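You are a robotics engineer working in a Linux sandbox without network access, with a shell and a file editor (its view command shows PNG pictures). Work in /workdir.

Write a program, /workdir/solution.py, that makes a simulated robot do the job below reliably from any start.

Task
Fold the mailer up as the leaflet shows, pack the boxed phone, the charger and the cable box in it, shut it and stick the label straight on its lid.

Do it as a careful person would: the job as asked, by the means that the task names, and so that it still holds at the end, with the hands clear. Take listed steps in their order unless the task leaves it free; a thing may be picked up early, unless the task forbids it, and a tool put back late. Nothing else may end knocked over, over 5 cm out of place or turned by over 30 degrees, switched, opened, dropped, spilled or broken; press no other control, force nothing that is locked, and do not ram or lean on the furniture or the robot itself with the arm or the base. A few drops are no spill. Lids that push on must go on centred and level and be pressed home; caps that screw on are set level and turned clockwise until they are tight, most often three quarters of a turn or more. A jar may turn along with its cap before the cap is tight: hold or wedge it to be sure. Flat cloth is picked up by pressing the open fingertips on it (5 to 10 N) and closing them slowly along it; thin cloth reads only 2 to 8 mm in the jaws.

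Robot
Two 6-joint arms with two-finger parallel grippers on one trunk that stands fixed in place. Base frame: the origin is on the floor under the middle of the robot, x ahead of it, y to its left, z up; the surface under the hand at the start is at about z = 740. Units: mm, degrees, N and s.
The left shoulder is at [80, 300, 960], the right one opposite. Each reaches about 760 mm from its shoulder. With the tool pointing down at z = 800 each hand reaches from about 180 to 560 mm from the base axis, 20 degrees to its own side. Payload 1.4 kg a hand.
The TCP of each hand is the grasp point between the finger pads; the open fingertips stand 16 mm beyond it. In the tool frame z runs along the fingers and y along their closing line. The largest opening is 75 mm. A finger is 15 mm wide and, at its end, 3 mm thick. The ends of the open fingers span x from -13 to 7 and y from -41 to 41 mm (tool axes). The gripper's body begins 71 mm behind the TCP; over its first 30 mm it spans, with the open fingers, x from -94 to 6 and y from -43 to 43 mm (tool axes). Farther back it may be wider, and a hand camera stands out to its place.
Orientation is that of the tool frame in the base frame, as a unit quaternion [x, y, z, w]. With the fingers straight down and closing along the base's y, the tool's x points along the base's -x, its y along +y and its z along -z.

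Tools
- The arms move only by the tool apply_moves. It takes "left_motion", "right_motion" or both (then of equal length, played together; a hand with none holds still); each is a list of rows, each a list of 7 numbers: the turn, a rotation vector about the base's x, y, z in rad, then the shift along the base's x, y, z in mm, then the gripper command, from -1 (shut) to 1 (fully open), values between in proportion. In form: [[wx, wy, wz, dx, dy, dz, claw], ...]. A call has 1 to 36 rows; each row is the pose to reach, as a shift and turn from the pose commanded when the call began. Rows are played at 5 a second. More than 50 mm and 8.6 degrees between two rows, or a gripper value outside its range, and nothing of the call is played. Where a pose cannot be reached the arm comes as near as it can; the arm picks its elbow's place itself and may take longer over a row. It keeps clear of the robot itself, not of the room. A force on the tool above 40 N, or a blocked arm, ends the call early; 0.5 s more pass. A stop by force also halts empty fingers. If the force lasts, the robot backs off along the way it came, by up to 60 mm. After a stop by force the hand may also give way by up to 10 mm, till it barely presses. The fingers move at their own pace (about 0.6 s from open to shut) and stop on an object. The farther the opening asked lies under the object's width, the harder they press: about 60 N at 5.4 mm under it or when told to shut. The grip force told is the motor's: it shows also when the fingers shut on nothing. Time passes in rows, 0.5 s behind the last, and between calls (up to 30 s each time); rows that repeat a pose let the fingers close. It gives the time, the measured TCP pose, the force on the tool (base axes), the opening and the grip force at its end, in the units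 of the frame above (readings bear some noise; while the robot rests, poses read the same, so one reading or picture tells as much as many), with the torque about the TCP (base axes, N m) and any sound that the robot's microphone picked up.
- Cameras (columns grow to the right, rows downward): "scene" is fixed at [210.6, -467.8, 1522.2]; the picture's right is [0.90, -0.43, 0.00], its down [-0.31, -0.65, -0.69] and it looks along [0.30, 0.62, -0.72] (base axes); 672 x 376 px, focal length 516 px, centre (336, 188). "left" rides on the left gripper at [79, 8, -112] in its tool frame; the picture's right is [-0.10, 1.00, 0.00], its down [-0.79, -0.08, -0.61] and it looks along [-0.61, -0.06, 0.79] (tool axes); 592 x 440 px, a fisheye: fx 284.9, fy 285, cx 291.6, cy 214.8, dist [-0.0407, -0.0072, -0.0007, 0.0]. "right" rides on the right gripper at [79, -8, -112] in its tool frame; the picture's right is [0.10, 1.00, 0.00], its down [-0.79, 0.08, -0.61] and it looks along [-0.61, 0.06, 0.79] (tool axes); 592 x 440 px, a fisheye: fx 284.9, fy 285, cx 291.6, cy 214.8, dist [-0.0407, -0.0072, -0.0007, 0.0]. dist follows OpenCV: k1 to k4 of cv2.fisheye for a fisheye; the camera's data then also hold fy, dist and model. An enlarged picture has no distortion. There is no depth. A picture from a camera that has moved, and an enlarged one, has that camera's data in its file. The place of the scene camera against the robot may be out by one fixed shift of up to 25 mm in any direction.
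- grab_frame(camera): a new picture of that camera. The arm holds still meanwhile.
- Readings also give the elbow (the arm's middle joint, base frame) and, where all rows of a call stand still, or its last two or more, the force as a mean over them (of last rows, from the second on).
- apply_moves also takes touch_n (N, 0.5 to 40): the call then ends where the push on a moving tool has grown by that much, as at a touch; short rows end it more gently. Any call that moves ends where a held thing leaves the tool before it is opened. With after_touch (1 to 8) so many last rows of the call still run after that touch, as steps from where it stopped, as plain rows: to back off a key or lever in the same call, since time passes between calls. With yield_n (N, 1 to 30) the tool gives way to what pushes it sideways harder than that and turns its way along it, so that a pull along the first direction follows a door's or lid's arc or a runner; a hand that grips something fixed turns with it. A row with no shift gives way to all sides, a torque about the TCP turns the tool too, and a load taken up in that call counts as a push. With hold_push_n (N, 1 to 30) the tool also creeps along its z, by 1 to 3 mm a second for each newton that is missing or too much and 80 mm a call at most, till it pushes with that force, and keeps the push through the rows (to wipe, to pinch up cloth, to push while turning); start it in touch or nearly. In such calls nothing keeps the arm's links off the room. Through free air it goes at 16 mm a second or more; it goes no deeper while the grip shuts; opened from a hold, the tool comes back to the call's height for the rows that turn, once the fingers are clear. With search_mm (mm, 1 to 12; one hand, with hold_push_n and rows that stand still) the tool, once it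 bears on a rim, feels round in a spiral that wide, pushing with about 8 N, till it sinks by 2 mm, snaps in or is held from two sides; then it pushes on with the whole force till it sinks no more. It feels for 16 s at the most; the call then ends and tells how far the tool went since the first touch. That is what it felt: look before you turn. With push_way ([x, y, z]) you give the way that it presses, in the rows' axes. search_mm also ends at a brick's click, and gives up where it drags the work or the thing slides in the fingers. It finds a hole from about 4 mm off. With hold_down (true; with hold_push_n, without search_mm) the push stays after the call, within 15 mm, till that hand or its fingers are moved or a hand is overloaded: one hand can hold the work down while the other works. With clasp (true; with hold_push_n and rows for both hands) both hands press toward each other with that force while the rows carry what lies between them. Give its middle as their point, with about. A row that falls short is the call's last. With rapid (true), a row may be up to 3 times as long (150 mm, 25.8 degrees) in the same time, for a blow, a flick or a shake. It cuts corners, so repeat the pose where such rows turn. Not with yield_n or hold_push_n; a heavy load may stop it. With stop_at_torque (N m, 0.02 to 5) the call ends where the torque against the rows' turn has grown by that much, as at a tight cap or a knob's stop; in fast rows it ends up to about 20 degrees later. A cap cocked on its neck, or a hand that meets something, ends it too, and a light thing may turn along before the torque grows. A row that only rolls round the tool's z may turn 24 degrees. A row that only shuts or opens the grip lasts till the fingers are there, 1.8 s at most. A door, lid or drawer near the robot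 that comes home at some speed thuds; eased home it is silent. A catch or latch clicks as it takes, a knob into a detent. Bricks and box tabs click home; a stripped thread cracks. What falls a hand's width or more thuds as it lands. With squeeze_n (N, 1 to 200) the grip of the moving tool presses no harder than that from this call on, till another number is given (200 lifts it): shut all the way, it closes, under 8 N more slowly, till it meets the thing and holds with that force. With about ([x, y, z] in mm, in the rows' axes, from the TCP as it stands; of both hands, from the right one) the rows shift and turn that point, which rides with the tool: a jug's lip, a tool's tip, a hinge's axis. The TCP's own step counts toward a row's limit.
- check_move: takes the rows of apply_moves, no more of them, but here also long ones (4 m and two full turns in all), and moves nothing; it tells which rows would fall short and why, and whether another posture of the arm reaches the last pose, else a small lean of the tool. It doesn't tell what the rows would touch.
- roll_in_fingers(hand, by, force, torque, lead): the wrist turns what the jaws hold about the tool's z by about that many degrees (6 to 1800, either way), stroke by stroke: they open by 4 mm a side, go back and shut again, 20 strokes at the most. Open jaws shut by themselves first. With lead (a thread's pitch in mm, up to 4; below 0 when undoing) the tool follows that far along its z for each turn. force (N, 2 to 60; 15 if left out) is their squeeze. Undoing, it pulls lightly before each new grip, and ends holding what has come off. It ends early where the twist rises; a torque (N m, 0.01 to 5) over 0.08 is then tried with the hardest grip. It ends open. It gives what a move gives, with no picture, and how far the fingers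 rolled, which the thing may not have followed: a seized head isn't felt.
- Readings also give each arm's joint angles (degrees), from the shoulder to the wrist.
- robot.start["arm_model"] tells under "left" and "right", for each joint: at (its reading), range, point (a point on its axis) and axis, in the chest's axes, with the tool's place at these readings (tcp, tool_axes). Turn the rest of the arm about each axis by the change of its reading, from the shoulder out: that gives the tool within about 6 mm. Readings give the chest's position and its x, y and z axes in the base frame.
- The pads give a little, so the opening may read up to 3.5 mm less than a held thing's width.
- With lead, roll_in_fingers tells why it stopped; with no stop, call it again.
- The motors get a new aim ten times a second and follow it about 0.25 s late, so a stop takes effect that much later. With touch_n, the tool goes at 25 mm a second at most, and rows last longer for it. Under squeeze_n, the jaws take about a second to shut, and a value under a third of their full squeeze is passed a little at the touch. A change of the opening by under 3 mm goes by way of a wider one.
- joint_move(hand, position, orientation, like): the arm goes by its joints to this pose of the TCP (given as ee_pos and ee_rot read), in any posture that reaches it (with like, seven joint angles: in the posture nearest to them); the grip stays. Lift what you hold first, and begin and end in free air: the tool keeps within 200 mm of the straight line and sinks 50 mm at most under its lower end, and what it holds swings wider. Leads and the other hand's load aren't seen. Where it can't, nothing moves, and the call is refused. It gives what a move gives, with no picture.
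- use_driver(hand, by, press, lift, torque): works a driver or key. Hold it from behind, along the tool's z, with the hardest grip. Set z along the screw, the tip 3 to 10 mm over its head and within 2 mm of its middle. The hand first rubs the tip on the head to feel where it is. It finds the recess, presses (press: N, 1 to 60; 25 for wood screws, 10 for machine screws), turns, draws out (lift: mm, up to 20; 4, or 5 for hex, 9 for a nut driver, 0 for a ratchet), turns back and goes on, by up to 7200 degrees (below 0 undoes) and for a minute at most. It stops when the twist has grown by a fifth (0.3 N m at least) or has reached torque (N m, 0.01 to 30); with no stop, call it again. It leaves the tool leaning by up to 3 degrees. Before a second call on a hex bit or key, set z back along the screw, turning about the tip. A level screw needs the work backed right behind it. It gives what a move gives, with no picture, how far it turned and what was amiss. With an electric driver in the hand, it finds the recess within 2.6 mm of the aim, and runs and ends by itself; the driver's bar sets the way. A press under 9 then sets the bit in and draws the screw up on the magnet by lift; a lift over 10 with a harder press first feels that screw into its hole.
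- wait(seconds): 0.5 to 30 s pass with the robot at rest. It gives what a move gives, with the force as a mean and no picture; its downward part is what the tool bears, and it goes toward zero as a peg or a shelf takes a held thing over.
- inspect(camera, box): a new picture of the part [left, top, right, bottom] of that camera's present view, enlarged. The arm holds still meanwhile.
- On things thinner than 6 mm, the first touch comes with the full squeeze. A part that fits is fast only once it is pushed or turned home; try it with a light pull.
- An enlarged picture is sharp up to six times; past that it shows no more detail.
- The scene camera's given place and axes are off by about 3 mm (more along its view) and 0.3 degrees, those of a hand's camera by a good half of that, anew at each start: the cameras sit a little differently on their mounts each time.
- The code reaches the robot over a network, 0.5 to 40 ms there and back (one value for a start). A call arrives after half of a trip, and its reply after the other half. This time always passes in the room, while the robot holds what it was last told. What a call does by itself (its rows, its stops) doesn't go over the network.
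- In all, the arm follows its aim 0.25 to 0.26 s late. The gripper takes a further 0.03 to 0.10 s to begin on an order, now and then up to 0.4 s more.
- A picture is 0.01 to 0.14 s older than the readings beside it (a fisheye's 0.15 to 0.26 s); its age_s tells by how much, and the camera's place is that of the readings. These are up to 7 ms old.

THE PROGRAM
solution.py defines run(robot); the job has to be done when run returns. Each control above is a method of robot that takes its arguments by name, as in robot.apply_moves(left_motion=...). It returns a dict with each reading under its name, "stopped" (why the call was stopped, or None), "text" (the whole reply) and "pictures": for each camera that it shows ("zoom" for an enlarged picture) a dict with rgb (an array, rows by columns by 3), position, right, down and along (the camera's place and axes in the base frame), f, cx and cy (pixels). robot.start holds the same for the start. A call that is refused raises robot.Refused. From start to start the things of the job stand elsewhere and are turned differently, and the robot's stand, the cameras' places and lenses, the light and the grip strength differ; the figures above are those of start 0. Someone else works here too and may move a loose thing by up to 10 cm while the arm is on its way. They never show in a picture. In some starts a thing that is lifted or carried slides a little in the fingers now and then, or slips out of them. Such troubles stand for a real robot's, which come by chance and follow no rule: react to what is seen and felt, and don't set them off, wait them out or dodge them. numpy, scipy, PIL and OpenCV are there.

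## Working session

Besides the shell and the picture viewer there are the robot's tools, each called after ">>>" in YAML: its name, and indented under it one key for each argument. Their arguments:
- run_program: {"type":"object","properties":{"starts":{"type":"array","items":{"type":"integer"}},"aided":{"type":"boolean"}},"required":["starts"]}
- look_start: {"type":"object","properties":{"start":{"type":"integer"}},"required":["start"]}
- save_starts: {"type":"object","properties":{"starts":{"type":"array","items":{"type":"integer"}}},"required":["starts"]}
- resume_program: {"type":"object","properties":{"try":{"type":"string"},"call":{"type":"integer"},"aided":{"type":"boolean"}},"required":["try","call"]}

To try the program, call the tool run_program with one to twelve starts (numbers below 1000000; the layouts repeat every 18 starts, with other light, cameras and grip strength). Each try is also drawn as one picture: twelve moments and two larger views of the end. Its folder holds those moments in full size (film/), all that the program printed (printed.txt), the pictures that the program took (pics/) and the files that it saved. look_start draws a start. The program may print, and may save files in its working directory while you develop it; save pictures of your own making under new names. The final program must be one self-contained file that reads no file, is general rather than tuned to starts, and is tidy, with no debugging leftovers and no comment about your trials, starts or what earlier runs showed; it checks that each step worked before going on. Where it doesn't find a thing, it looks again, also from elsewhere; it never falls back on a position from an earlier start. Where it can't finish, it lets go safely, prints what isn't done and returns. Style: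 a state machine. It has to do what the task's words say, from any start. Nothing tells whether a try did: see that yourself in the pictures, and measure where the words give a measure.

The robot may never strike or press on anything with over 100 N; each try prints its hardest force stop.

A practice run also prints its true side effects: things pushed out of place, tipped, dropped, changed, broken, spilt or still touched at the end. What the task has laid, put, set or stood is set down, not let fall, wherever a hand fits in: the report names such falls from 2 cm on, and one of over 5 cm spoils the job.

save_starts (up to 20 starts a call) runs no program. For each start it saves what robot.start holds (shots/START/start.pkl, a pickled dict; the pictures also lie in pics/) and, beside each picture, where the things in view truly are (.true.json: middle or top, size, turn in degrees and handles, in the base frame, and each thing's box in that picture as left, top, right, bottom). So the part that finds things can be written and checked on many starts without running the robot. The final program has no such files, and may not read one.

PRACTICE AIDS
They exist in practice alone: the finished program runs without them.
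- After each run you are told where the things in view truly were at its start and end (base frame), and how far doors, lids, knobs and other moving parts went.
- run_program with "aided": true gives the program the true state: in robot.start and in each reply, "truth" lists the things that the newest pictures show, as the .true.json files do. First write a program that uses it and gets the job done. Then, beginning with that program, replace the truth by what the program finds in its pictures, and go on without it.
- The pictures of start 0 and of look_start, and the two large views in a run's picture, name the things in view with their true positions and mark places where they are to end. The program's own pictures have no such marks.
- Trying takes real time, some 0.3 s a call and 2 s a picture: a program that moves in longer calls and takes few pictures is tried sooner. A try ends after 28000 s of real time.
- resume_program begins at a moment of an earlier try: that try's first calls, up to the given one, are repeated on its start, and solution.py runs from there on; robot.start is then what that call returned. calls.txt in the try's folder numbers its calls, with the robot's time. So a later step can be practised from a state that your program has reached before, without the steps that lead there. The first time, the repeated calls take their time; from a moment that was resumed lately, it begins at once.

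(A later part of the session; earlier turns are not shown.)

```bash
cd /workdir; cat src/g_fold.py; cat dbg.py
```

```text
# ---------------------------------------------------------------- folding

def leaning(first, a, second, b):
    """Direction from fingertips to wrist, a and b degrees off the upright toward two level directions."""
    return unit(UP + first * np.tan(np.radians(a)) + second * np.tan(np.radians(b)))


def slanted(azimuth, tilt):
    return polar(azimuth) * np.sin(np.radians(tilt)) + UP * np.cos(np.radians(tilt))


def on_toe(p, R):
    """Tool pose that puts the lower corner of the shut fingers' end at p."""
    toe = vec(1 - 5.5 * np.clip(R[2, 0] / 0.15, -1, 1), 0, 16)
    return tip_at(p + UP * 1.7 * abs(R[2, 1]), R, toe)


def backed_off(stop, by, grip=None):
    """The stop moved by a vector, or by so many millimetres back along the fingers."""
    shift = by if np.ndim(by) else -by * stop.T[:3, 2]
    return Stop(pose(stop.T[:3, 3] + shift, stop.T[:3, :3]), stop.grip if grip is None else grip, shape=stop.shape, touch=stop.touch)


class Way:
    """A rated way for one hand. build() gives its stops for the mailer's newest known place."""

    def __init__(self, hand, build, posture, cost):
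        self.hand, self.build, self.posture, self.cost = hand, build, posture, cost


class Folder:
    """The handgrips that fold the mailer: one hand holds it down, the other works a panel."""

    HOLD_FORCE, EDGE_FORCE = 13.0, 5.0

    def __init__(self, rig):
        self.rig, self.world = rig, rig.world
        self.holding = None

    def ways(self, build, bounds, hands=HANDS, count=120, keep=8):
        """The best ways, for either hand and either roll, that build(flip, *x) -> (cost, stops) gives within bounds."""
        found, clouds = [], {}
        for hand, flip in itertools.product(hands, (1, -1)):
            def cost(x, hand=hand, flip=flip):
                own, stops = build(flip, *x)
                rated, posture = self.rig.rate(hand, stops, clouds)
                return own + rated, Way(hand, lambda: build(flip, *x)[1], posture, own + rated)
            found += [way for cost, way in search(cost, bounds, self.rig.rng, count, keep) if cost < PROHIBITIVE]
        return sorted(found, key=lambda way: way.cost)

    def hold_ways(self, shapes, u_range, v_range, hands=HANDS):
        """Ways to press shut fingers on the base, clear of the mailer in all these shapes."""
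        def build(flip, u, v, a, b, roll):
            M = self.world.mailer
            R = axes(-leaning(M[:3, 0], a, M[:3, 1], b), flip * polar(roll))
            T = on_toe(apply(M, (u, v, HALF_CARD)), R)
            down = [Stop(T, press=-self.HOLD_FORCE * UP, shape=shape, touch=("base",)) for shape in shapes]
            return (a * a + b * b) / 900 + (u / 70) ** 4 + (v / 40) ** 4, [backed_off(Stop(T, touch=("base",)), 14 * UP)] + down
        return self.ways(build, [u_range, v_range, (-40, 40), (-40, 40), (-90, 90)], hands, 100, 25)

    def pair(self, works, holds):
        """The best working way and holding way that keep clear of each other."""
        best, told = (PROHIBITIVE, None, None), {}
        for work in works:
            for hold in holds:
                if hold.hand != work.hand and work.cost + hold.cost < best[0]:
                    held = Posture(self.rig.arms[hold.hand], hold.posture.q[-1], hold.posture.opening[-1])
                    cost = work.cost + hold.cost + shortfall(work.posture.from_arm(held), 6, 22)
                    if cost < best[0]:
                        for way, first in ((work, 0), (hold, -1)):
                            if way not in told:
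                                told[way] = self.rig.commanded(way.hand, way.build()[first:])
                        cost += shortfall(told[work].from_arm(told[hold]), 12, 35)
                    if cost < best[0]:
                        best = cost, work, hold
        return best

    def hold(self, way):
        above, down = way.build()[:2]
        self.release()
        self.rig.travel(way.hand, [above, down])
        self.rig.go(way.hand, [Stop(down.T), down], 35)
        self.holding = way.hand
        self.rig.busy.add(way.hand)

    def release(self):
        if self.holding:
            down = self.rig.goal[self.holding] or self.rig.here(self.holding)
            self.rig.go(self.holding, [Stop(down.T), backed_off(down, 14 * UP)], 60)
        self.rig.busy.discard(self.holding)
        self.holding = None

    def lift_ways(self, name, edge, outward, root, angle):
        """Ways to raise a flat panel by pushing on its cut edge, which runs from edge[0] to edge[1], and lifting.
        The panel turns by angle about the hinge root."""
        def build(flip, f, a, b):
            M = self.world.mailer
            at, out = vec(*edge[0], 0) * (1 - f) + vec(*edge[1], 0) * f, M[:3, :3] @ vec(*outward, 0)
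            R = axes(-leaning(out, a, cross(UP, out), b), flip * out)
            touch = tuple(NAMES[k] for k in PANELS[root]["carries"])
            foot = apply(M, at - HALF_CARD * UP) + 2 * out
            stops = [Stop(on_toe(foot + 4 * out + 18 * UP, R), touch=touch), Stop(on_toe(foot + 3 * out + 5 * UP, R), touch=touch)]
            for part in (0, 0.5, 1):
                shape = {root: angle * part}
                p = apply(self.world.frames(**shape)[name], at) + 2 * out - HALF_CARD * UP
                stops.append(Stop(on_toe(p, R), press=-self.EDGE_FORCE * out, shape=shape, touch=touch))
            return ((a - 5) / 12) ** 2 + (b / 25) ** 2, stops + [backed_off(stops[-1], 20 * out)]
        return self.ways(build, [(0, 1), (-12, 20), (-40, 40)], count=50)

    def lift(self, way, outward):
        rig, hand = self.rig, way.hand
        _, near, foot, half, top, away = way.build()
        out = self.world.mailer[:3, :3] @ vec(*outward, 0)
        rig.go(hand, [near], 60)
        rig.settle(hand, 1.2, 3)
        down, low = -4 * UP, backed_off(foot, -UP).T
        rig.go(hand, [backed_off(near, -6 * UP), Stop(backed_off(near, -6 * UP).T, press=down)], 30)
        rig.go(hand, [Stop(low, press=foot.press + down), Stop(low, press=foot.press)], 30)
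        caught = (apply(self.world.tool(hand), TIP) - apply(low, TIP)) @ out > -7
        rig.go(hand, [half, top, Stop(top.T)] if caught else [Stop(rig.world.tool(hand) ), Stop(half.T)], 35)
        rig.go(hand, [away], 60)
        return caught

    def push_ways(self, name, along, overlap, last, force, hands=HANDS, first=None):
        """Ways to fold a panel to the angle last with the shut fingers. They bear on it overlap mm from its far edge,
        somewhere within the range along, measured on the hinge's axis."""
        world, panel = self.world, PANELS[name]
        first = world.angles[name] if first is None else first
        angles = np.linspace(first, last, int((last - first) / 22) + 2)
        parts = np.linspace(0, 1, len(angles))
        length = ((panel["poly"] - panel["hinge"][:2]) @ panel["out"][:2]).max()

        def build(flip, at, azimuth, tilt, azimuth2, tilt2, roll, roll2):
            yaw, F = world.x[30], np.array([world.frames(**{name: a})[name] for a in angles])
            edge = F[:, :3, :3] @ (panel["hinge"] + panel["out"] * length + np.abs(panel["axis"]) * at) + F[:, :3, 3]
            p, away = edge - overlap * F[:, :3, :3] @ panel["out"], -F[:, :3, 2]
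            under = away[:, 2] < -0.3
            p[under, 2] = np.maximum(edge[under, 2] - overlap, world.table + 4.5)
            away[under, 2] = 0
            away /= np.linalg.norm(away, axis=1)[:, None] + 1e-9
            R = np.array([axes(-slanted(yaw + azimuth, tilt) * (1 - f) - slanted(yaw + azimuth2, tilt2) * f,
                               flip * polar(yaw + roll + roll2 * f)) for f in parts])
            p, shift = self.bearing(F, name, p, R, away)
            stops = [Stop(tip_at(*place), 0, force * n, {name: a}, (name,)) for a, n, *place in zip(angles, F[:, :3, 2], p, R)]
            ready = backed_off(stops[0], 14 * away[0])
            slope = -(R[0, :, 2] @ away[0])
            cost = (abs(wrap(azimuth2 - azimuth)) * min(tilt, tilt2) / 60 + abs(tilt2 - tilt) + abs(roll2) / 2) / 100
            cost += ((shift[~under] / 12) ** 2).mean() * 3 + under[0] * 4 * (max(0.4 - slope, 0) ** 2 + (R[0, :, 0] @ away[0]) ** 2 / 4)
            return cost + shortfall(p[:, 2] - world.table, 3, 4.4), [ready] + stops + [backed_off(stops[-1], 0)]
        return self.ways(build, [along, (-180, 180), (0, 60), (-180, 180), (0, 60), (-90, 90), (-100, 100)], hands)

    @staticmethod
    def bearing(F, name, p, R, away):
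        """Fingertip places, moved from p along away, at which the gripper just touches a panel; how far they moved."""
        P = (CARD_POINTS[name] @ F[:, :3, :3].transpose(0, 2, 1) + (F[:, :3, 3] - p)[:, None]) @ R + TIP
        step, shift = np.einsum("ni,nij->nj", away, R)[:, None], np.full(len(p), 70.0)
        for _ in range(5):
            shift = np.maximum(shift - gripper_distance(P - step * shift[:, None, None], 0).min(1) + HALF_CARD, 3)
        return p + away * shift[:, None], shift

    def push(self, way, seconds=0):
        rig, hand = self.rig, way.hand
        ready, *stops, _ = way.build()
        rig.travel(hand, [ready] + stops)
        rig.go(hand, stops, 70)
        rig.settle(hand, 2.5, 2)
        if seconds:
            rig.take(rig.robot.wait(seconds=seconds))
        return [Stop(stop.T) for stop in stops]
from core import *
import core, pickle, json, os, glob, time
np.set_printoptions(precision=1,suppress=True,linewidth=170)
TN={'front wall':'front','back wall':'back','lid':'lid','tuck flap':'flap'}
for n,e in (('right','R'),('left','L')):
    TN.update({f'{n} front ear':'front ear'+e,f'{n} back ear':'back ear'+e,f'{n} lid wing':'wing'+e,f'{n} outer wall':'outer'+e,f'{n} wall top':'top'+e,f'{n} inner wall':'inner'+e})
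def draw(pic,frames,scale=1):
    im=cv2.resize(pic['rgb'][...,::-1],None,fx=scale,fy=scale,interpolation=cv2.INTER_CUBIC)
    _,Q,X,kind=visible_edges(frames,pic['position'])
    for p,k in zip(project(Q,pic),kind):
        if np.abs(p).max()<2000: cv2.circle(im,(int((p[0]+.5)*scale*4-2),int((p[1]+.5)*scale*4-2)),3,[(0,0,255),(0,255,0),(255,0,0)][k],-1,cv2.LINE_AA,2)
    return im
class Spy:
    """wraps robot: keeps the newest truth, counts calls"""
    def __init__(s,robot,n=0,start=None):
        s.r=robot; s.start=start or robot.start; s.Refused=robot.Refused; s.truth={}; s.fresh={}; s.n=n; s.note(robot.start); s.last=robot.start
    def note(s,r):
        t=r.get('truth')
        if t is None: return
        if isinstance(t,dict): t=t['things']
        s.fresh={x['name']:x for x in t}; s.truth.update(s.fresh)
    def __getattr__(s,k):
        f=getattr(s.r,k)
        def g(**kw):
            r=f(**kw); s.n+=1; s.note(r)
            if 'clock' in r: s.last=r
            if r.get('stopped'): print('STOPPED',s.n,r['stopped'])
            ex=[l for l in r['text'].splitlines() if not l.startswith(('left_','right_','left joints','right joints','chest','clock','taken','stops so far','stopped in')) and 'times; it has' not in l]
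            if ex and k in('apply_moves','wait'): print('TEXT',s.n,ex)
            return r
        return g
    def angles(s,fresh=True): return {TN[n[7:]]:round(t['now']) for n,t in (s.fresh if fresh else s.truth).items() if n[7:] in TN}
    def mailer(s):
        m=s.truth['mailer']; return [int(x) for x in (*m['centre'],m['yaw'],m['tilt'])]
def tip(rig,h): return apply(inverse(rig.world.mailer),apply(rig.world.tool(h),TIP))
def lean(az,tilt,roll=0): return yaw_turn(az)@turn([0,-tilt,0])@yaw_turn(roll)@DOWN
def short(A): return ' '.join(f"{k.replace('front ear','fe').replace('back ear','be')}={v:.0f}" for k,v in A.items() if abs(v)>1.5)
SKIP=('shapes','robot','rig','world','arms','eyes','folder','holding_way')
def parts(job): return {'job':job,'rig':job.rig,'world':job.rig.world,**job.rig.arms,**{k:v for k,v in vars(job).items() if k in('eyes','folder','packer')}}
def checkpoint(job,tag=''):
    r=job.rig.robot; os.makedirs('/workdir/ck',exist_ok=True)
    rep=job.rig.robot.wait(seconds=0.5); job.rig.take(rep)
    def ok(v):
        try: pickle.dumps(v); return True
        except Exception: return False
    st={n:{k:v for k,v in vars(o).items() if k not in SKIP and ok(v)} for n,o in parts(job).items()}
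    key=np.array([rep['clock'],*rep['left_ee_pos'],*rep['right_ee_pos']])
    start={k:v for k,v in r.start.items() if k!='pictures'}; start['pictures']={c:{**p,'rgb':p['rgb'] if c=='scene' else None} for c,p in r.start['pictures'].items()}
    pickle.dump((st,r.n,r.truth,start),open('/workdir/ck/'+'_'.join(f'{x:.2f}' for x in key)+'.pkl','wb')); print(f'== CK {tag} call {r.n} t={rep["clock"]:.0f} cpu={time.process_time():.0f}')
def restore(robot,path=None):
    s=robot.start
    if path is None:
        if s['clock']<0.01: return Job(Spy(robot)),False
        key=np.array([s['clock'],*s['left_ee_pos'],*s['right_ee_pos']])
        fs=glob.glob('/workdir/ck/*.pkl'); d=[np.abs(np.array([float(x) for x in os.path.basename(f)[:-4].split('_')])-key).sum() for f in fs]
        path=fs[int(np.argmin(d))]
        if min(d)>2: print('restore mismatch',min(d))
    st,n,truth,start=pickle.load(open(path,'rb'))
    spy=Spy(robot,n,start); spy.truth={**truth,**spy.truth}; job=Job(spy)
    for name,o in parts(job).items(): vars(o).update(st.get(name,{}))
    return job,True
def truth_boxes(rig,T=None):
    T=T or rig.robot.truth
    for n,k in (('boxed phone','phone'),('charger','charger'),('cable box','cable')):
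        t=T[n]; rig.boxes[k]=pose(t['centre'],yaw_turn(t['yaw'])),vec(*t['size'])/2
    t=T['label']; L=pose([*t['centre'][:2],740+40],yaw_turn(t['yaw']))
    rig.boxes['feeder']=L@pose((0,29,0)),vec(60,71,40)
    far=card_cloud(panel_frames(rig.world.mailer,{}))[:,0].max()
    rig.boxes['leaflet']=pose(vec(far+25,0,740),turn([0,-50,0]))@pose((200,0,-10)),vec(200,300,10)
def calibrate(job):
    rig=job.rig; robot=rig.robot; w=rig.world
    m=robot.truth['mailer']; w.x[30:33]=[m['yaw'],*m['centre'][:2]]
    vs=[rig.view(c,robot.start['pictures'][c]) for c in ('left','right','scene')]
    for v in vs: w.aim(v,8 if v.camera!='scene' else 2)
    v=vs[2]; w.x[27:30]=cross(np.radians(v.rest[:3]),w.mailer[:3,3]-v.raw['position']); v.rest[:]=0
    f,s=w.fit(vs,(12,8,5,3,2,2))
    c=apply(w.mailer,(0,30,0))*[1,1,0]+[10,0,0]
    for tilt,roll,p in ((25,50,(0,120,860)),(20,-40,(-40,110,850)),(30,0,(20,90,840))):
        rig.move(200,**{h:[Stop(pose(c+vec(*p)*[1,SIDE[h],1],lean(-35*SIDE[h],tilt,roll*SIDE[h])),0)] for h in HANDS})
        vs=[rig.view(c) for c in HANDS]
        for v in vs: w.aim(v,3)
        f,s=w.fit(vs)
    print('cal',f.sum(),s.sum(),w.x[30:34],robot.mailer())
    truth_boxes(rig)
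NV=[0]
def report(job,tag,views=None,sync=False):
    """take pictures, print truth against the estimate; sync: adopt the truth"""
    rig=job.rig; r=rig.robot; w=rig.world; A={}; vs=[]
    for c in views or ('scene',):
        vs.append(rig.close_up(apply(w.mailer,(0,30,50)),150) if c=='scene' else rig.view(c)); A.update(r.angles())
    print(f'{tag} #{r.n} true: {short(A)} {r.mailer()} L{tip(rig,"left")} R{tip(rig,"right")}')
    for v in vs: v.maps=v.colour=None
    NV[0]+=1; pickle.dump((w.x.copy(),w.P.copy(),vs,r.angles(False),A,r.mailer(),r.start['arm_model']),open(f'look_{r.n:03d}.pkl','wb'))
    if sync:
        for k,v in A.items(): w.expect(k,v,1)
        m=r.mailer()
        if abs(m[0]-w.x[31])>5 or abs(m[1]-w.x[32])>5 or abs(wrap(m[3]-w.x[30]))>2: print('  mailer moved',w.x[30:33])
    return A
Stop.torque=np.zeros(3)
```

>>> resume_program:
  try: "025_start10"
  call: 10
  aided: true

```text
start 10: the program crashed; ended at 28 s after 12 calls; force stops 1, the hardest at 40 N; side effects: wm box is still touched; wm box front is still touched; picture: runs/034_start10/film.png
truly, at the start (base frame, mm): mailer middle [359.0, -2.0, 741.0], turned -91.0 degrees; boxed phone middle [293.0, 288.0, 750.0], turned -84.0 degrees; mailer inside top [363.0, -2.0, 743.0], turned -91.0 degrees; charger middle [450.0, 286.0, 753.0], turned 91.0 degrees; cable box middle [505.0, 185.0, 749.0], turned 11.0 degrees; label middle [465.0, -295.0, 815.0], turned -103.0 degrees; mailer right outer wall middle [357.0, -128.0, 741.0], turned to -0.0 degrees (shut 90.0, open 0.0); mailer left inner wall middle [363.0, 190.0, 741.0], turned to 0.0 degrees (shut 90.0, open 0.0); mailer right front ear middle [272.0, -118.0, 741.0], turned to -0.0 degrees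 (shut 90.0, open 0.0); mailer right wall top middle [357.0, -160.0, 741.0], turned to 0.0 degrees (shut 90.0, open 0.0); mailer left wall top middle [362.0, 157.0, 741.0], turned to 0.0 degrees (shut 90.0, open 0.0); mailer front wall middle [273.0, 0.0, 741.0], turned to 0.0 degrees (shut 90.0, open 0.0); mailer right inner wall middle [356.0, -193.0, 741.0], turned to 0.0 degrees (shut 90.0, open 0.0); mailer left outer wall middle [362.0, 124.0, 741.0], turned to -0.0 degrees (shut 90.0, open 0.0); mailer left front ear middle [276.0, 118.0, 741.0], turned to -0.0 degrees (shut 90.0, open 0.0); mailer right back ear middle [443.0, -121.0, 741.0], turned to 0.0 degrees (shut 90.0, open 0.0)
truly, at the end (base frame, mm): mailer middle [365.0, 0.0, 741.0], turned -94.0 degrees; boxed phone middle [293.0, 288.0, 750.0], turned -84.0 degrees; mailer inside top [369.0, -1.0, 743.0], turned -94.0 degrees; charger middle [450.0, 286.0, 753.0], turned 91.0 degrees; cable box middle [505.0, 185.0, 749.0], turned 11.0 degrees; label middle [465.0, -295.0, 815.0], turned -103.0 degrees; mailer front wall middle [279.0, 5.0, 742.0], turned to 1.2 degrees (shut 90.0, open 0.0); mailer back wall middle [452.0, -6.0, 742.0], turned to 0.1 degrees (shut 90.0, open 0.0); mailer left front ear middle [287.0, 123.0, 742.0], turned to 0.0 degrees (shut 90.0, open 0.0); mailer right outer wall middle [357.0, -126.0, 742.0], turned to 0.2 degrees (shut 90.0, open 0.0); mailer right back ear middle [443.0, -124.0, 742.0], turned to 0.0 degrees (shut 90.0, open 0.0); mailer right wall top middle [355.0, -159.0, 742.0], turned to -0.0 degrees (shut 90.0, open 0.0); mailer right front ear middle [272.0, -113.0, 742.0], turned to 0.0 degrees (shut 90.0, open 0.0); mailer lid middle [537.0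, -11.0, 742.0], turned to -0.1 degrees (shut 90.0, open 0.0); mailer left outer wall middle [373.0, 125.0, 742.0], turned to 0.3 degrees (shut 90.0, open 0.0); mailer right lid wing middle [531.0, -118.0, 742.0], turned to 0.0 degrees (shut 90.0, open 0.0)
truly, parts that move: mailer right outer wall turns from 90 (shut) to 0 (open) degrees: -0 at the start, -0 to 0.2 on the way, 0.2 at the end; mailer left inner wall turns from 90 (shut) to 0 (open) degrees: 0 at the start, 0 to 0 on the way, 0 at the end; mailer right front ear turns from 90 (shut) to 0 (open) degrees: -0 at the start, -0 to -0 on the way, 0 at the end; mailer right wall top turns from 90 (shut) to 0 (open) degrees: 0 at the start, 0 to 0 on the way, -0 at the end; mailer left wall top turns from 90 (shut) to 0 (open) degrees: 0 at the start, 0 to 0 on the way, -0 at the end; mailer front wall turns from 90 (shut) to 0 (open) degrees: 0 at the start, 0 to 1.2 on the way, 1.2 at the end; mailer right inner wall turns from 90 (shut) to 0 (open) degrees: 0 at the start, 0 to 0 on the way, 0 at the end; mailer left outer wall turns from 90 (shut) to 0 (open) degrees: -0 at the start, -0 to 0.3 on the way, 0.3 at the end
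1.2413954389279718 right 0.8 tip[25.9 27.3  2.2] az6 tilt22 x[ 0. -1.  0.] -> tip[25.9 27.3  2.2] az6 tilt22 x[ 0. -1.  0.]
a #15 true:  [359, -2, 741, -91, 0] L[ -40.5 -127.    16.2] R[32.  22.5 -4.3]
pushed ang -0.0 ff 0 [-115.6    0.7] [10.9 -6.5] P,N [-6.5 10.9] 360 -91
STOPPED 22 stopped in row 3 (right hand): the force on the tool passed its limit at 40 N (the readings are from after the stop); the commanded pose is now the measured one
Traceback (most recent call last):
  File "solution.py", line 27, in run
    rig.go(h,[E(a,P)],40); st(a,P)
    ~~~~~~^^^^^^^^^^^^^^^
  File "/workdir/core.py", line 993, in go
    self.move(speed, **{hand: stops})
    ~~~~~~~~~^^^^^^^^^^^^^^^^^^^^^^^^
  File "/workdir/core.py", line 990, in move
    self.follow({hand: self.densify(hand, way, speed) for hand, way in stops.items()}, hold)
    ~~~~~~~~~~~^^^^^^^^^^^^^^^^^^^^^^^^^^^^^^^^^^^^^^^^^^^^^^^^^^^^^^^^^^^^^^^^^^^^^^^^^^^^^
  File "/workdir/core.py", line 999, in follow
    self.play(plans, hold)
    ~~~~~~~~~^^^^^^^^^^^^^
  File "/workdir/core.py", line 1045, in play
    self.send(rows[first:first + 36], options)
    ~~~~~~~~~^^^^^^^^^^^^^^^^^^^^^^^^^^^^^^^^^
  File "/workdir/core.py", line 1066, in send
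    raise Trouble(f"the move was stopped: {reply['stopped'] or 'out of reach'}")
core.Trouble: the move was stopped: stopped in row 3 (right hand): the force on the tool passed its limit at 40 N (the readings are from after the stop); the commanded pose is now the measured one
```

```bash
cd /workdir; cat src/b_arm.py src/c_room.py
```

```text
# ---------------------------------------------------------------- the arms

JOINTS = [0, 1, 3, 4, 5, 6]
FRICTION = vec(0.38, 1.1, 0.97, 0.86, 0.72, 0.72)   # degrees by which a joint trails its command
SAG = vec(0, -0.11, -0.12, -0.07, 0, 0)             # degrees of command that the arm's weight takes
LASH = vec(0.15, 0.07, 0.06, 0.27, 0.25, 0.33)      # degrees by which a link trails its motor
STIFFNESS = vec(80, 80, 80, 10, 10, 10)             # N m per radian
TIP = vec(1, 0, 16)                                 # middle of the shut fingers' end, tool frame


def about(axis, degrees):
    """Rotation matrices about one of the three axes."""
    angle = np.radians(degrees)
    i, j = (axis + 1) % 3, (axis + 2) % 3
    R = np.zeros(np.shape(angle) + (3, 3))
    R[..., axis, axis] = 1
    R[..., i, i] = R[..., j, j] = np.cos(angle)
    R[..., j, i] = np.sin(angle)
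    R[..., i, j] = -R[..., j, i]
    return R


class Arm:
    """Kinematics of one arm, for one pose or arrays of them, with its readings and its commanded joint angles."""

    def __init__(self, start, hand):
        model = start["arm_model"][hand]
        self.hand = hand
        self.low, self.high = np.array(model["range"], float)[JOINTS].T
        D, points, directions = pose(start["chest position"]), [], []
        for j in JOINTS:
            points.append(apply(D, model["point"][j]))
            directions.append(D[:3, :3] @ unit(model["axis"][j]))
            D = twist(np.concatenate([-directions[-1] * model["at"][j], np.zeros(3)]), points[-1]) @ D
        tool = D @ pose(model["tcp"], Rotation.from_matrix(np.array(model["tool_axes"]).T).as_matrix())
        wrist = vec(points[5][0], points[0][1], points[5][2])
        self.foot, self.signs, self.upright = points[0], (np.sign(directions[0][2]), np.sign(directions[4][0])), tool[:3, :3].round()
        self.links = np.diff(points[:4] + [wrist], axis=0) * (1, 0, 1)
        self.wrist = (wrist - tool[:3, 3]) @ self.upright
        self.read(start)
        self.command = self.q.copy()
        self.way = np.zeros(6)
        self.grip = self.opening
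        self.checks = 4                             # free moves that have confirmed the command since it was last in doubt

    def read(self, reply):
        self.reading = pose(reply[self.hand + "_ee_pos"], Rotation.from_quat(reply[self.hand + "_ee_rot"]).as_matrix())
        self.q = np.array(reply[self.hand + "_joint angles"], float)[JOINTS]
        self.opening = reply[self.hand + "_opening"]
        self.force = vec(*reply.get(self.hand + "_mean force", reply[self.hand + "_ft_force"]))

    def chain(self, q):
        """The tool's pose, a point on each joint's axis, and the turn of the link behind each joint."""
        turns = [about(2, self.signs[0] * q[..., 0])]
        for j, (axis, sign) in enumerate(((1, 1), (1, 1), (1, 1), (0, self.signs[1]), (1, 1))):
            turns.append(turns[-1] @ about(axis, sign * q[..., j + 1]))
        points = [np.broadcast_to(self.foot, q.shape[:-1] + (3,))]
        for R, link in zip(turns, self.links):
            points.append(points[-1] + R @ link)
        T = np.zeros(q.shape[:-1] + (4, 4))
        T[..., :3, :3] = turns[-1] @ self.upright
        T[..., :3, 3] = points[-1] - T[..., :3, :3] @ self.wrist
        T[..., 3, 3] = 1
        return T, np.stack(points + points[-1:], -2), np.stack(turns, -3)

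    def forward(self, q):
        return self.chain(q)[0]

    def jacobian(self, q, at):
        """Turn (degrees) and shift of the point at (mm) for a degree of each joint."""
        _, points, turns = self.chain(q)
        directions = turns[np.arange(6), :, [2, 1, 1, 1, 0, 1]] * vec(self.signs[0], 1, 1, 1, self.signs[1], 1)[:, None]
        return np.vstack([directions.T, np.radians(cross(directions, at - points)).T])

    def solve(self, T):
        """Joint angles, elbow up, for the poses T. Beyond its reach the arm is stretched."""
        w = T[..., :3, 3] + T[..., :3, :3] @ self.wrist - self.foot
        swing = np.degrees(np.arctan2(w[..., 1], w[..., 0]))
        N = about(2, -swing) @ T[..., :3, :3] @ self.upright.T
        s = self.signs[1]
        pitch = np.arctan2(s * N[..., 0, 1], s * N[..., 2, 1])
        roll = np.degrees(np.arctan2(s * N[..., 1, 0], -s * N[..., 1, 2]))
        bend = np.degrees(np.arccos(np.clip(N[..., 1, 1], -1, 1)))
        (ahead, _, above), upper, fore, hand = self.links[0], *np.linalg.norm(self.links[1:], axis=1)
        r, h = np.hypot(w[..., 0], w[..., 1]) - ahead - hand * np.sin(pitch), w[..., 2] - above - hand * np.cos(pitch)
        elbow = np.arccos(np.clip((r * r + h * h - upper ** 2 - fore ** 2) / (2 * upper * fore), -1, 1))
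        shoulder = np.degrees(np.arctan2(r, h) - np.arctan2(fore * np.sin(elbow), upper + fore * np.cos(elbow)))
        elbow = np.degrees(elbow - np.arctan2(self.links[2, 0], self.links[2, 2]))
        return np.stack([self.signs[0] * swing, shoulder, elbow, wrap(np.degrees(pitch) - shoulder - elbow), bend, roll], -1)

    def margin(self, q):
        """Degrees left to the nearest joint limit; a stretched elbow and a locked wrist count as limits."""
        low, high = np.maximum(self.low, (-180, -180, 24, -180, 15, -180)), np.minimum(self.high, (180, 180, 180, 180, 165, 180))
        return np.minimum(q - low, high - q).min(-1)

# ---------------------------------------------------------------- keeping clear

DEPTHS = vec(0, 25, 56, 73, 87)                     # along a finger, from its end
HEELS = vec(-5, -28, -57, -94, -94)                 # tool x of its sloping edge there
THICKNESS = vec(1.8, 5.5, 18, 26, 26)
CROSSBAR = pose((0, 0, 861)), vec(156, 460, 35)


def box_distance(P, centre, half):
    d = np.abs(P - centre) - half
    return np.sqrt((np.maximum(d, 0) ** 2).sum(-1)) + np.minimum(d.max(-1), 0)


def gripper_distance(P, opening):
    """Distance of points, given in the tool frame, from the gripper; below 0 within it."""
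    x, y, z = P[..., 0], np.abs(P[..., 1]), P[..., 2]
    depth, across = 16 - z, y - opening / 2
    sideways = np.maximum(x - 7, 0.72 * (np.interp(depth, DEPTHS, HEELS) - x))
    outward = np.maximum(-across, 0.95 * (across - np.interp(depth, DEPTHS, THICKNESS)))
    lengthwise = np.maximum(-depth, depth - 87)
    parts = [(sideways, outward, lengthwise), (np.abs(x + 43.5) - 50.5, y - 46, np.abs(z + 84) - 18),
             (np.hypot(x + 44, y) - 31, np.abs(z + 150) - 50, -99), (np.abs(x - 45) - 50, y - 20, np.abs(z + 112) - 16)]
    best = np.inf
    for a, b, c in parts:
        outside = np.sqrt(np.maximum(a, 0) ** 2 + np.maximum(b, 0) ** 2 + np.maximum(c, 0) ** 2)
        best = np.minimum(best, outside + np.minimum(np.maximum(np.maximum(a, b), c), 0))
    return best


def gripper_points():
    """Points on the gripper, fingertips first, and how far each moves along y for a millimetre of opening."""
    rows = []
    for depth in (0, 20, 38, 56, 73, 87):
        heel, thick = np.interp(depth, DEPTHS, HEELS), np.interp(depth, DEPTHS, THICKNESS)
        rows += [(x, s * thick, 16 - depth, s / 2) for s in (1, -1) for x in np.linspace(heel, 7, 2 + depth // 30)]
    rows += [(x, y, z, 0) for x in (-94, -44, 7) for y in (-46, 0, 46) for z in (-66, -101)]
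    rows += [(x, y, z, 0) for x in (35, 65, 95) for y in (-20, 20) for z in (-96, -128)]
    rows = np.array(rows, float)
    return rows[:, :3], np.outer(rows[:, 3], (0, 1, 0))


GRIPPER_AT, GRIPPER_OPENS = gripper_points()
TIPS = 4
# Balls round the arm: the joint that each rides behind, its place from that joint with the arm upright, its radius.
BALLS = [(1, 0, 0, 90, 45), (1, 0, 0, 180, 42), (2, 0, 0, 0, 52), (2, -60, 0, 55, 50), (2, -60, 0, 120, 36),
         (2, -60, 0, 180, 36), (3, 0, 0, 0, 44), (3, -35, 0, 35, 38), (3, 0, 0, 74, 42), (3, -45, 0, 74, 36),
         (3, -75, 0, 74, 36)]
BALL_JOINT, BALL_AT, BALL_SIZE = np.array(BALLS)[:, 0], np.array(BALLS, float)[:, 1:4], vec(*np.array(BALLS)[:, 4], 36)


def card_points(step=8.0):
    """Points all over each panel, in the middle of the card."""
    points = {}
    for name, panel in PANELS.items():
        poly = panel["poly"]
        grid = np.mgrid[poly[:, 0].min():poly[:, 0].max():step, poly[:, 1].min():poly[:, 1].max():step].reshape(2, -1).T
        rim = [np.linspace(a, b, int(np.linalg.norm(b - a) / 6) + 1, endpoint=False) for a, b in zip(poly, np.roll(poly, -1, 0))]
        P = np.concatenate([grid[inside(poly, grid)], *rim])
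        points[name] = np.column_stack([P, np.zeros(len(P))])
    return points


CARD_POINTS = card_points()


def card_cloud(frames, skip=()):
    return np.concatenate([apply(frames[name], CARD_POINTS[name]) for name in NAMES if name not in skip] or [np.zeros((1, 3))])


class Posture:
    """An arm and its gripper at a series of true joint angles."""

    def __init__(self, arm, q, opening):
        self.q = np.atleast_2d(q)
        self.opening = np.broadcast_to(np.asarray(opening, float), len(self.q))[:, None]
        self.T, joints, turns = arm.chain(self.q)
        self.points = self.outward(GRIPPER_AT + GRIPPER_OPENS * self.opening[..., None])
        balls = joints[:, BALL_JOINT] + np.einsum("nkij,kj->nki", turns[:, BALL_JOINT], BALL_AT)
        self.balls = np.concatenate([balls, self.outward(vec(-44, 0, -130)[None, None])], 1)

    def outward(self, P):
        return P @ self.T[:, :3, :3].transpose(0, 2, 1) + self.T[:, None, :3, 3]

    def distance(self, P, pick=slice(None)):
        """From the gripper, at each pose, to each of the points."""
        return gripper_distance((P - self.T[pick, None, :3, 3]) @ self.T[pick, :3, :3], self.opening[pick])

    def from_box(self, T, half):
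        def distance(P):
            return box_distance((P - T[:3, 3]) @ T[:3, :3], 0, half)
        return np.minimum(distance(self.points).min(1), (distance(self.balls) - BALL_SIZE).min(1))

    def from_table(self, z, tips=False):
        return np.minimum(self.points[:, 0 if tips else TIPS:, 2].min(1), (self.balls[..., 2] - BALL_SIZE).min(1)) - z

    def from_cloud(self, P, pick=slice(None)):
        balls = np.linalg.norm(self.balls[pick, 6:, None] - P[::7], axis=-1).min(2) - BALL_SIZE[6:]
        return np.minimum(self.distance(P, pick).min(1), balls.min(1)) - HALF_CARD

    def from_arm(self, other):
        gaps = (np.linalg.norm(self.balls[:, :, None] - other.balls[:, None], axis=-1) - BALL_SIZE - BALL_SIZE[:, None]).min((1, 2))
        for a, b in ((self, other), (other, self)):
            gaps = np.minimum(gaps, np.minimum(a.distance(b.points).min(1), (a.distance(b.balls) - BALL_SIZE).min(1)))
        return gaps


def shortfall(value, least, good):
    """Cost of a margin: nothing from good on, growing below that, prohibitive under least."""
    value = np.min(value)
    return 4 * (max(good - value, 0) / (good - least)) ** 2 + (PROHIBITIVE + least - value if value < least else 0)


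PROHIBITIVE = 100.0


def search(cost, bounds, rng, count=200, keep=10):
    """Random search within bounds, narrowed twice round the best finds. Returns the best (cost, result) pairs."""
    low, high = np.array(bounds, float).T
    found = []
    for spread in (None, 0.15, 0.06):
        if spread is None:
            tried = rng.uniform(low, high, (count, len(low)))
        else:
            seeds = np.array([x for _, _, x in found[:keep]])
            tried = seeds[rng.integers(len(seeds), size=count // 2)] + rng.normal(size=(count // 2, len(low))) * spread * (high - low)
        found += [(*cost(x), x) for x in np.clip(tried, low, high)]
        found.sort(key=lambda item: item[0])
    return [item[:2] for item in found[:keep]]


def find_path(start, goal, free, low, high, rng):
    """Joint angles to pass through from start to goal, by two growing trees. free(a, b) tests a straight piece."""
    if free(start, goal):
        return [goal]
    trees = [[(start, None)], [(goal, None)]]
    for attempt in range(600):
        grown, other = trees[attempt % 2], trees[1 - attempt % 2]
        aim = np.clip(start + (goal - start) * rng.uniform() + rng.normal(size=6) * vec(20, 20, 20, 25, 25, 35), low, high)
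        near = min(grown, key=lambda node: np.linalg.norm(node[0] - aim))
        aim = near[0] + (aim - near[0]) * min(1, rng.uniform(10, 40) / np.linalg.norm(aim - near[0]))
        if not free(near[0], aim):
            continue
        grown.append((aim, near))
        link = min(other, key=lambda node: np.linalg.norm(node[0] - aim))
        if free(aim, link[0]):
            halves = []
            for node in (grown[-1], link):
                halves.append([])
                while node:
                    halves[-1].append(node[0])
                    node = node[1]
            first, second = halves[::-1] if attempt % 2 else halves
            path, k = first[::-1] + second, 0
            while k < len(path) - 2:
                if free(path[k], path[k + 2]):
                    del path[k + 1]
                else:
                    k += 1
            return path[1:]
    return None
```

```bash
cd /workdir; cat src/d_world.py
```

```text
# ---------------------------------------------------------------- what the pictures tell

class View:
    """A picture with the maps that edges are looked for in."""

    def __init__(self, camera, pic, hands, balls, q=None, way=None):
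        self.camera, self.raw, self.q, self.way = camera, pic, q, way
        self.hands, self.balls = hands, balls
        self.rest = np.zeros(6)
        self.colour = cv2.GaussianBlur(pic["rgb"].astype(np.float32), (0, 0), 0.7)
        r, g, b = self.colour.transpose(2, 0, 1)
        total = r + g + b + 25
        hue = (g - b) / np.maximum(r - b, 4)
        card = (np.clip(((r - b) / total - 0.03) / 0.05, 0, 1) * np.clip((hue - 0.4) / 0.08, 0, 1)
                * np.clip((0.95 - hue) / 0.1, 0, 1) * np.clip((total - 110) / 40, 0, 1))
        warmth = (r - b) / 110 / np.sqrt(np.maximum(cv2.blur(total, (9, 9)), 100) / 400)
        self.maps = np.dstack([np.sqrt(total / 400), warmth, card, self.unmasked()]).astype(np.float32)

    def unmasked(self):
        pic = self.raw
        mask = np.zeros(pic["rgb"].shape[:2], np.uint8)
        for T, opening in self.hands:
            for hull in gripper_hulls(opening):
                P = apply(T, hull)
                P = np.concatenate([p + (P - p) * f for p in P for f in (0.25, 0.5, 1)])
                P = P[(P - pic["position"]) @ pic["along"] > 5]
                if len(P) > 3:
                    cv2.fillConvexPoly(mask, cv2.convexHull(np.clip(project(P, pic), -3000, 3000).astype(np.int32)), 1)
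        for centre, radius in self.balls:
            sight = unit(centre - pic["position"])
            across = unit(cross(sight, pic["down"]))
            P = centre + radius * np.array([across * c + cross(sight, across) * s for c, s, _ in map(polar, range(0, 360, 30))])
            if sight @ pic["along"] > 0.3:
                cv2.fillConvexPoly(mask, cv2.convexHull(np.clip(project(P, pic), -3000, 3000).astype(np.int32)), 1)
        free = 1 - cv2.dilate(mask, np.ones((7, 7), np.uint8))
        free[:2] = free[-2:] = free[:, :2] = free[:, -2:] = 0
        if "dist" in pic:
            y, x = np.mgrid[:free.shape[0], :free.shape[1]]
            free[np.hypot(x - pic["cx"], y - pic["cy"]) > 0.98 * pic["f"]] = 0
        return free

    def sample(self, px):
        grid = px.astype(np.float32).reshape(-1, px.shape[-2], 2)
        return cv2.remap(self.maps, grid[..., 0], grid[..., 1], cv2.INTER_LINEAR).reshape(*px.shape[:-1], 4)

    def tip_mark(self, T):
        """How far, in the frame T of its shut gripper, the camera sits from its given place, by the fingertip's outline."""
        depth = np.arange(2, 22, 1.5)
        sides = [np.column_stack([np.full(len(depth), 6.5), s * (1.7 + 0.155 * depth), 16 - depth]) for s in (1, -1)]
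        end = np.array([(6.5, y, 14.4) for y in (-0.6, -0.3, 0, 0.3, 0.6)])
        outward = np.concatenate([np.tile((0, s, 0), (len(depth), 1)) for s in (1, -1)] + [np.tile((0.5, 0, 0.9), (5, 1))])
        camera = apply(inverse(T), self.raw["position"])
        up = unit(cross(vec(0, 1, 0), TIP - camera))
        shifts = np.array([(0, y, 0) + up * h for y in np.arange(-4, 4.1, 0.2) for h in np.arange(-4, 4.1, 0.25)])
        colours = []
        for s in (1, -1):
            P = np.concatenate([*sides, end]) + 0.8 * s * outward - shifts[:, None]
            px = project(apply(T, P.reshape(-1, 3)), self.raw).astype(np.float32).reshape(len(shifts), -1, 2)
            colours.append(cv2.remap(self.colour, px[..., 0], px[..., 1], cv2.INTER_LINEAR))
        body = project(apply(T, [(6.5, y, -14) for y in (-3, 3)]), self.raw).astype(int)
        grey = self.colour[body[:, 1], body[:, 0]].mean(0)
        contrast = np.linalg.norm(colours[0] - grey, axis=-1) - np.linalg.norm(colours[1] - grey, axis=-1)
        score = contrast[:, :-5].mean(1) + 0.5 * contrast[:, -5:].mean(1)
        return shifts[np.argmax(score)] if contrast[np.argmax(score), -5:].mean() > 30 else None

    def edge_strength(self, pic, Q, X, kind, reach):
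        """Across each edge point: offsets in pixels, the strength of an edge there, usable or not, pixels per mm."""
        p = project(Q, pic)
        n = 2 * (project(Q + 0.5 * X, pic) - p)
        scale = np.linalg.norm(n, axis=1) + 1e-9
        t = np.arange(-reach - 4, reach + 4.01, 0.5)
        m = self.sample(p[:, None] + (n / scale[:, None])[:, None] * t[None, :, None])
        count = len(t) - 16

        def at(d, channel):
            return m[:, 8 + d:8 + d + count, channel]
        light, warm, beyond = at(-2, 0) - at(2, 0), at(-2, 1) - at(2, 1), at(8, 2)
        free = np.minimum(np.minimum(at(-6, 3), at(6, 3)), at(0, 3)) > 0.99
        outline = (np.maximum(warm, 0) + 0.5 * np.maximum(light, 0) + 0.3 * np.maximum(-light, 0) * (1 - beyond)) * (1 - 0.6 * beyond)
        strength = np.where(kind[:, None] == AGAINST_ROOM, outline, 1.5 * np.hypot(light, 0.5 * warm))
        return t[8:8 + count], strength * (0.1 + 0.9 * at(-6, 2)) * free, free[:, count // 2], scale


class World:
    """Kalman filter over the arms' joint offsets (a lasting part and one that changes with the posture),
    the scene camera's mount, the mailer's place and its hinge angles."""

    OFFSET = {"left": slice(0, 6), "right": slice(12, 18)}
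    LOCAL = {"left": slice(6, 12), "right": slice(18, 24)}
    SCENE = slice(24, 30)
    MAILER = slice(30, 34)                                  # yaw, x, y, height of the table
    HINGE = {name: 34 + k for k, name in enumerate(HINGES)}
    SIZE = 34 + len(HINGES)
    LOCAL_SIGMA = vec(0.15, 0.17, 0.22, 0.4, 0.4, 0.4)
    HAND_SCATTER = vec(0.1, 0.1, 0.1, 0.3, 0.3, 0.3)        # of a hand's camera about its calibrated pose

    def __init__(self, arms):
        self.arms, self.shapes = arms, {}
        self.x = np.zeros(self.SIZE)
        self.x[33] = 740.0
        self.tip_marks = {hand: [] for hand in HANDS}       # shifts of a hand's camera on its mount, one a picture
        arm = [0.8, 0.8, 1.2, 2.5, 2.5, 2.5, *self.LOCAL_SIGMA]
        self.P = np.diag(vec(*arm, *arm, 0.3, 0.3, 0.3, 14, 14, 14, 5, 20, 20, 1, *[0.05] * len(HINGES)) ** 2)

    @property
    def table(self):
        return self.x[33]

    @property
    def mailer(self):
        return pose(self.x[31:34] + HALF_CARD * UP, yaw_turn(self.x[30]))

    @property
    def angles(self):
        return {name: self.x[k] for name, k in self.HINGE.items()}

    def frames(self, **changed):
        key = self.x.tobytes(), tuple(sorted(changed.items()))
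        if key not in self.shapes:
            if len(self.shapes) > 300:
                self.shapes.clear()
            self.shapes[key] = panel_frames(self.mailer, {**self.angles, **changed})
        return self.shapes[key]

    def doubt(self, name):
        return np.sqrt(self.P[self.HINGE[name], self.HINGE[name]])

    def reset(self, k, value, sigma):
        self.x[k] = value
        self.P[k, :] = self.P[:, k] = 0
        self.P[k, k] = sigma ** 2

    def expect(self, name, angle, sigma):
        self.reset(self.HINGE[name], angle, sigma)

    def loosen(self, turn_sigma, shift_sigma):
        """The mailer may have moved by about this much."""
        self.P[[30, 31, 32], [30, 31, 32]] += vec(turn_sigma, shift_sigma, shift_sigma) ** 2

    def offset(self, hand):
        return self.x[self.OFFSET[hand]] + self.x[self.LOCAL[hand]]

    def drift(self, hand, degrees):
        """An arm's joints have moved so far: what was known of its local offsets fades."""
        local, kept = self.LOCAL[hand], np.exp(-degrees / 70 - 0.03)
        self.x[local] *= kept
        self.P[local, :] *= kept
        self.P[:, local] *= kept
        self.P[local, local] += np.diag((1 - kept ** 2) * self.LOCAL_SIGMA ** 2)

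    def true_joints(self, hand, q, way):
        return q + self.offset(hand) - LASH * way

    def tool(self, hand):
        arm = self.arms[hand]
        return self.correction(hand, arm.q, arm.way) @ arm.reading

    def correction(self, hand, q, way):
        arm = self.arms[hand]
        return arm.forward(self.true_joints(hand, q, way)) @ inverse(arm.forward(q))

    def placed(self, view):
        """The picture with its camera's best known place, the point it turns about, and how the state moves it."""
        J = np.zeros((6, self.SIZE))
        if view.camera == "scene":
            J[:, self.SCENE] = np.eye(6)
            return moved(view.raw, twist(self.x[self.SCENE], view.raw["position"])), view.raw["position"], J
        arm, q = self.arms[view.camera], self.true_joints(view.camera, view.q, view.way)
        T = arm.forward(q)
        mount = np.median(self.tip_marks[view.camera] or [np.zeros(3)], 0)
        J[:, self.OFFSET[view.camera]] = J[:, self.LOCAL[view.camera]] = arm.jacobian(q, T[:3, 3])
        return moved(view.raw, twist(view.rest, T[:3, 3]) @ T @ pose(mount) @ inverse(arm.forward(view.q))), T[:3, 3], J

    def pic(self, view):
        return self.placed(view)[0]

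    def support(self, views, frames, panels=None, reach=1.5):
        """How well the pictures show the edges of these panels: above 0 for each point with an edge, below without."""
        total = 0.0
        for view in views:
            pic = self.pic(view)
            _, Q, X, kind = visible_edges(frames, pic["position"], panels)
            if len(Q):
                _, strength, free, _ = view.edge_strength(pic, Q, X, kind, reach)
                full = np.where(kind == AGAINST_ROOM, 0.3, 0.15)
                total += ((np.minimum(strength.max(1) / full, 1) - 0.35) * np.where(kind == AGAINST_ROOM, 1, 0.6) * free).sum()
        return total

    def scan(self, views, name, low, high, step=3.0, panels=None):
        """Set a hinge to the angle within low..high that the pictures support best."""
        tried = np.arange(low, high + 0.1, step)
        panels = PANELS[name]["carries"] if panels is None else panels
        scores = [self.support(views, self.frames(**{name: a}), panels, 2.0) for a in tried]
        best = int(np.argmax(scores))
        if scores[best] > 1.5:
            self.expect(name, tried[best], 2 * step)
        return scores[best]

    def aim(self, view, span):
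        """Turn a picture's camera by up to span degrees so that the mailer's outline comes to lie on the card's."""
        pic, centre, _ = self.placed(view)
        _, Q, X, kind = visible_edges(self.frames(), pic["position"])
        Q, X = Q[kind == AGAINST_ROOM][::2], X[kind == AGAINST_ROOM][::2]
        if len(Q) < 10:
            return
        for step, extent in ((1.0, span), (0.4, 1.0)):
            pic = self.pic(view)
            grid = np.arange(-extent, extent + 0.01, step)
            tried = np.array([pic["right"] * a + pic["down"] * b + pic["along"] * c
                              for a in grid for b in grid for c in (-extent / 2, 0, extent / 2)])
            width = np.linalg.norm(Q - pic["position"], axis=1)[:, None] * np.radians(step) * 1.2
            turns = Rotation.from_rotvec(-np.radians(tried)).as_matrix()
            P = np.einsum("kij,nj->kni", turns, np.concatenate([Q - X * width, Q + X * width]) - centre) + centre
            m = view.sample(project(P.reshape(-1, 3), pic).reshape(len(tried), -1, 2))
            within, beyond = m[:, :len(Q)], m[:, len(Q):]
            score = ((within[..., 2] - beyond[..., 2]) * within[..., 3] * beyond[..., 3]).sum(1)
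            view.rest[:3] += tried[np.argmax(score - 0.02 * len(Q) * (np.linalg.norm(tried, axis=1) / span) ** 2)]

    def edge_equations(self, views, reach):
        """For each usable edge point: how the unknowns move it, its offset from the edge found, its weight, its panel."""
        frames, parts = self.frames(), []
        for i, view in enumerate(views):
            pic, centre, by_state = self.placed(view)
            panel, Q, X, kind = visible_edges(frames, pic["position"])
            if not len(Q):
                continue
            t, strength, free, scale = view.edge_strength(pic, Q, X, kind, reach)
            peak = np.zeros(strength.shape, bool)
            peak[:, 1:-1] = (strength[:, 1:-1] >= strength[:, :-2]) & (strength[:, 1:-1] > strength[:, 2:])
            score = np.minimum(strength, 0.5) * peak * np.exp(-0.72 * (t / reach) ** 2)
            rows, j = np.arange(len(Q)), np.clip(score.argmax(1), 1, len(t) - 2)
            before, at, after = strength[rows, j - 1], strength[rows, j], strength[rows, j + 1]
            offset = t[j] + 0.25 * np.clip((before - after) / np.minimum(before - 2 * at + after, -1e-6), -1, 1)
            weight = np.clip((score[rows, j] > 0) * (at - 0.03) / 0.15, 0, 1) * np.where(kind == AGAINST_ROOM, 1, 0.35)
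            G = X * scale[:, None]
            by_camera = -np.hstack([np.radians(cross(Q - centre, G)), G])
            J = np.zeros((len(Q), self.SIZE + 6 * len(views)))
            J[:, :self.SIZE] = by_camera @ by_state
            J[:, self.SIZE + 6 * i:self.SIZE + 6 * i + 6] = by_camera
            J[:, self.MAILER] = np.column_stack([np.radians(cross(Q - frames["base"][:3, 3], G)[:, 2]), G])
            for name, k in self.HINGE.items():
                carried, F = np.isin(panel, PANELS[name]["carries"]), frames[name]
                swing = cross(F[:3, :3] @ PANELS[name]["axis"], Q[carried] - apply(F, PANELS[name]["hinge"]))
                J[carried, k] = np.radians((swing * G[carried]).sum(1))
            parts.append((J[free], offset[free], weight[free], panel[free]))
        return [np.concatenate(part) for part in zip(*parts)]

    def fit(self, views, reaches=(8, 5, 3, 2, 2), scatter=1.0):
        """Update the state from the mailer's edges in the views. Returns the edge points found and looked for, by panel."""
        sigma = np.concatenate([self.HAND_SCATTER * (scatter if v.camera != "scene" else 1e-3) for v in views])
        size = self.SIZE + len(sigma)
        prior = np.zeros((size, size))
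        prior[:self.SIZE, :self.SIZE] = np.linalg.inv(self.P)
        prior[self.SIZE:, self.SIZE:] = np.diag(sigma ** -2.0)
        mean = np.concatenate([self.x, np.zeros(len(sigma))])
        found = sought = np.zeros(len(NAMES), int)
        A = prior
        for reach in reaches:
            equations = self.edge_equations(views, reach)
            if not equations:
                break
            J, offset, weight, panel = equations
            x = np.concatenate([self.x] + [v.rest for v in views])
            step = np.zeros(size)
            for width in (0.7 * reach, 0.4 * reach, 0.3 * reach, max(0.6, 0.2 * reach)):
                W = weight / (1 + ((offset - J @ step) / width) ** 2) / (1.2 + 0.3 * width) ** 2
                A = J.T @ (J * W[:, None]) + prior
                step = np.linalg.solve(A, J.T @ (W * offset) - prior @ (x - mean))
            x += step
            self.x = x[:self.SIZE]
            for view, rest in zip(views, x[self.SIZE:].reshape(-1, 6)):
                view.rest = rest
            good = (weight > 0.05) & (np.abs(offset - J @ step) < 1.3)
            found, sought = np.bincount(panel[good], minlength=len(NAMES)), np.bincount(panel, minlength=len(NAMES))
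        self.P = np.linalg.inv(A)[:self.SIZE, :self.SIZE]
        self.P = (self.P + self.P.T) / 2
        return found, sought
```

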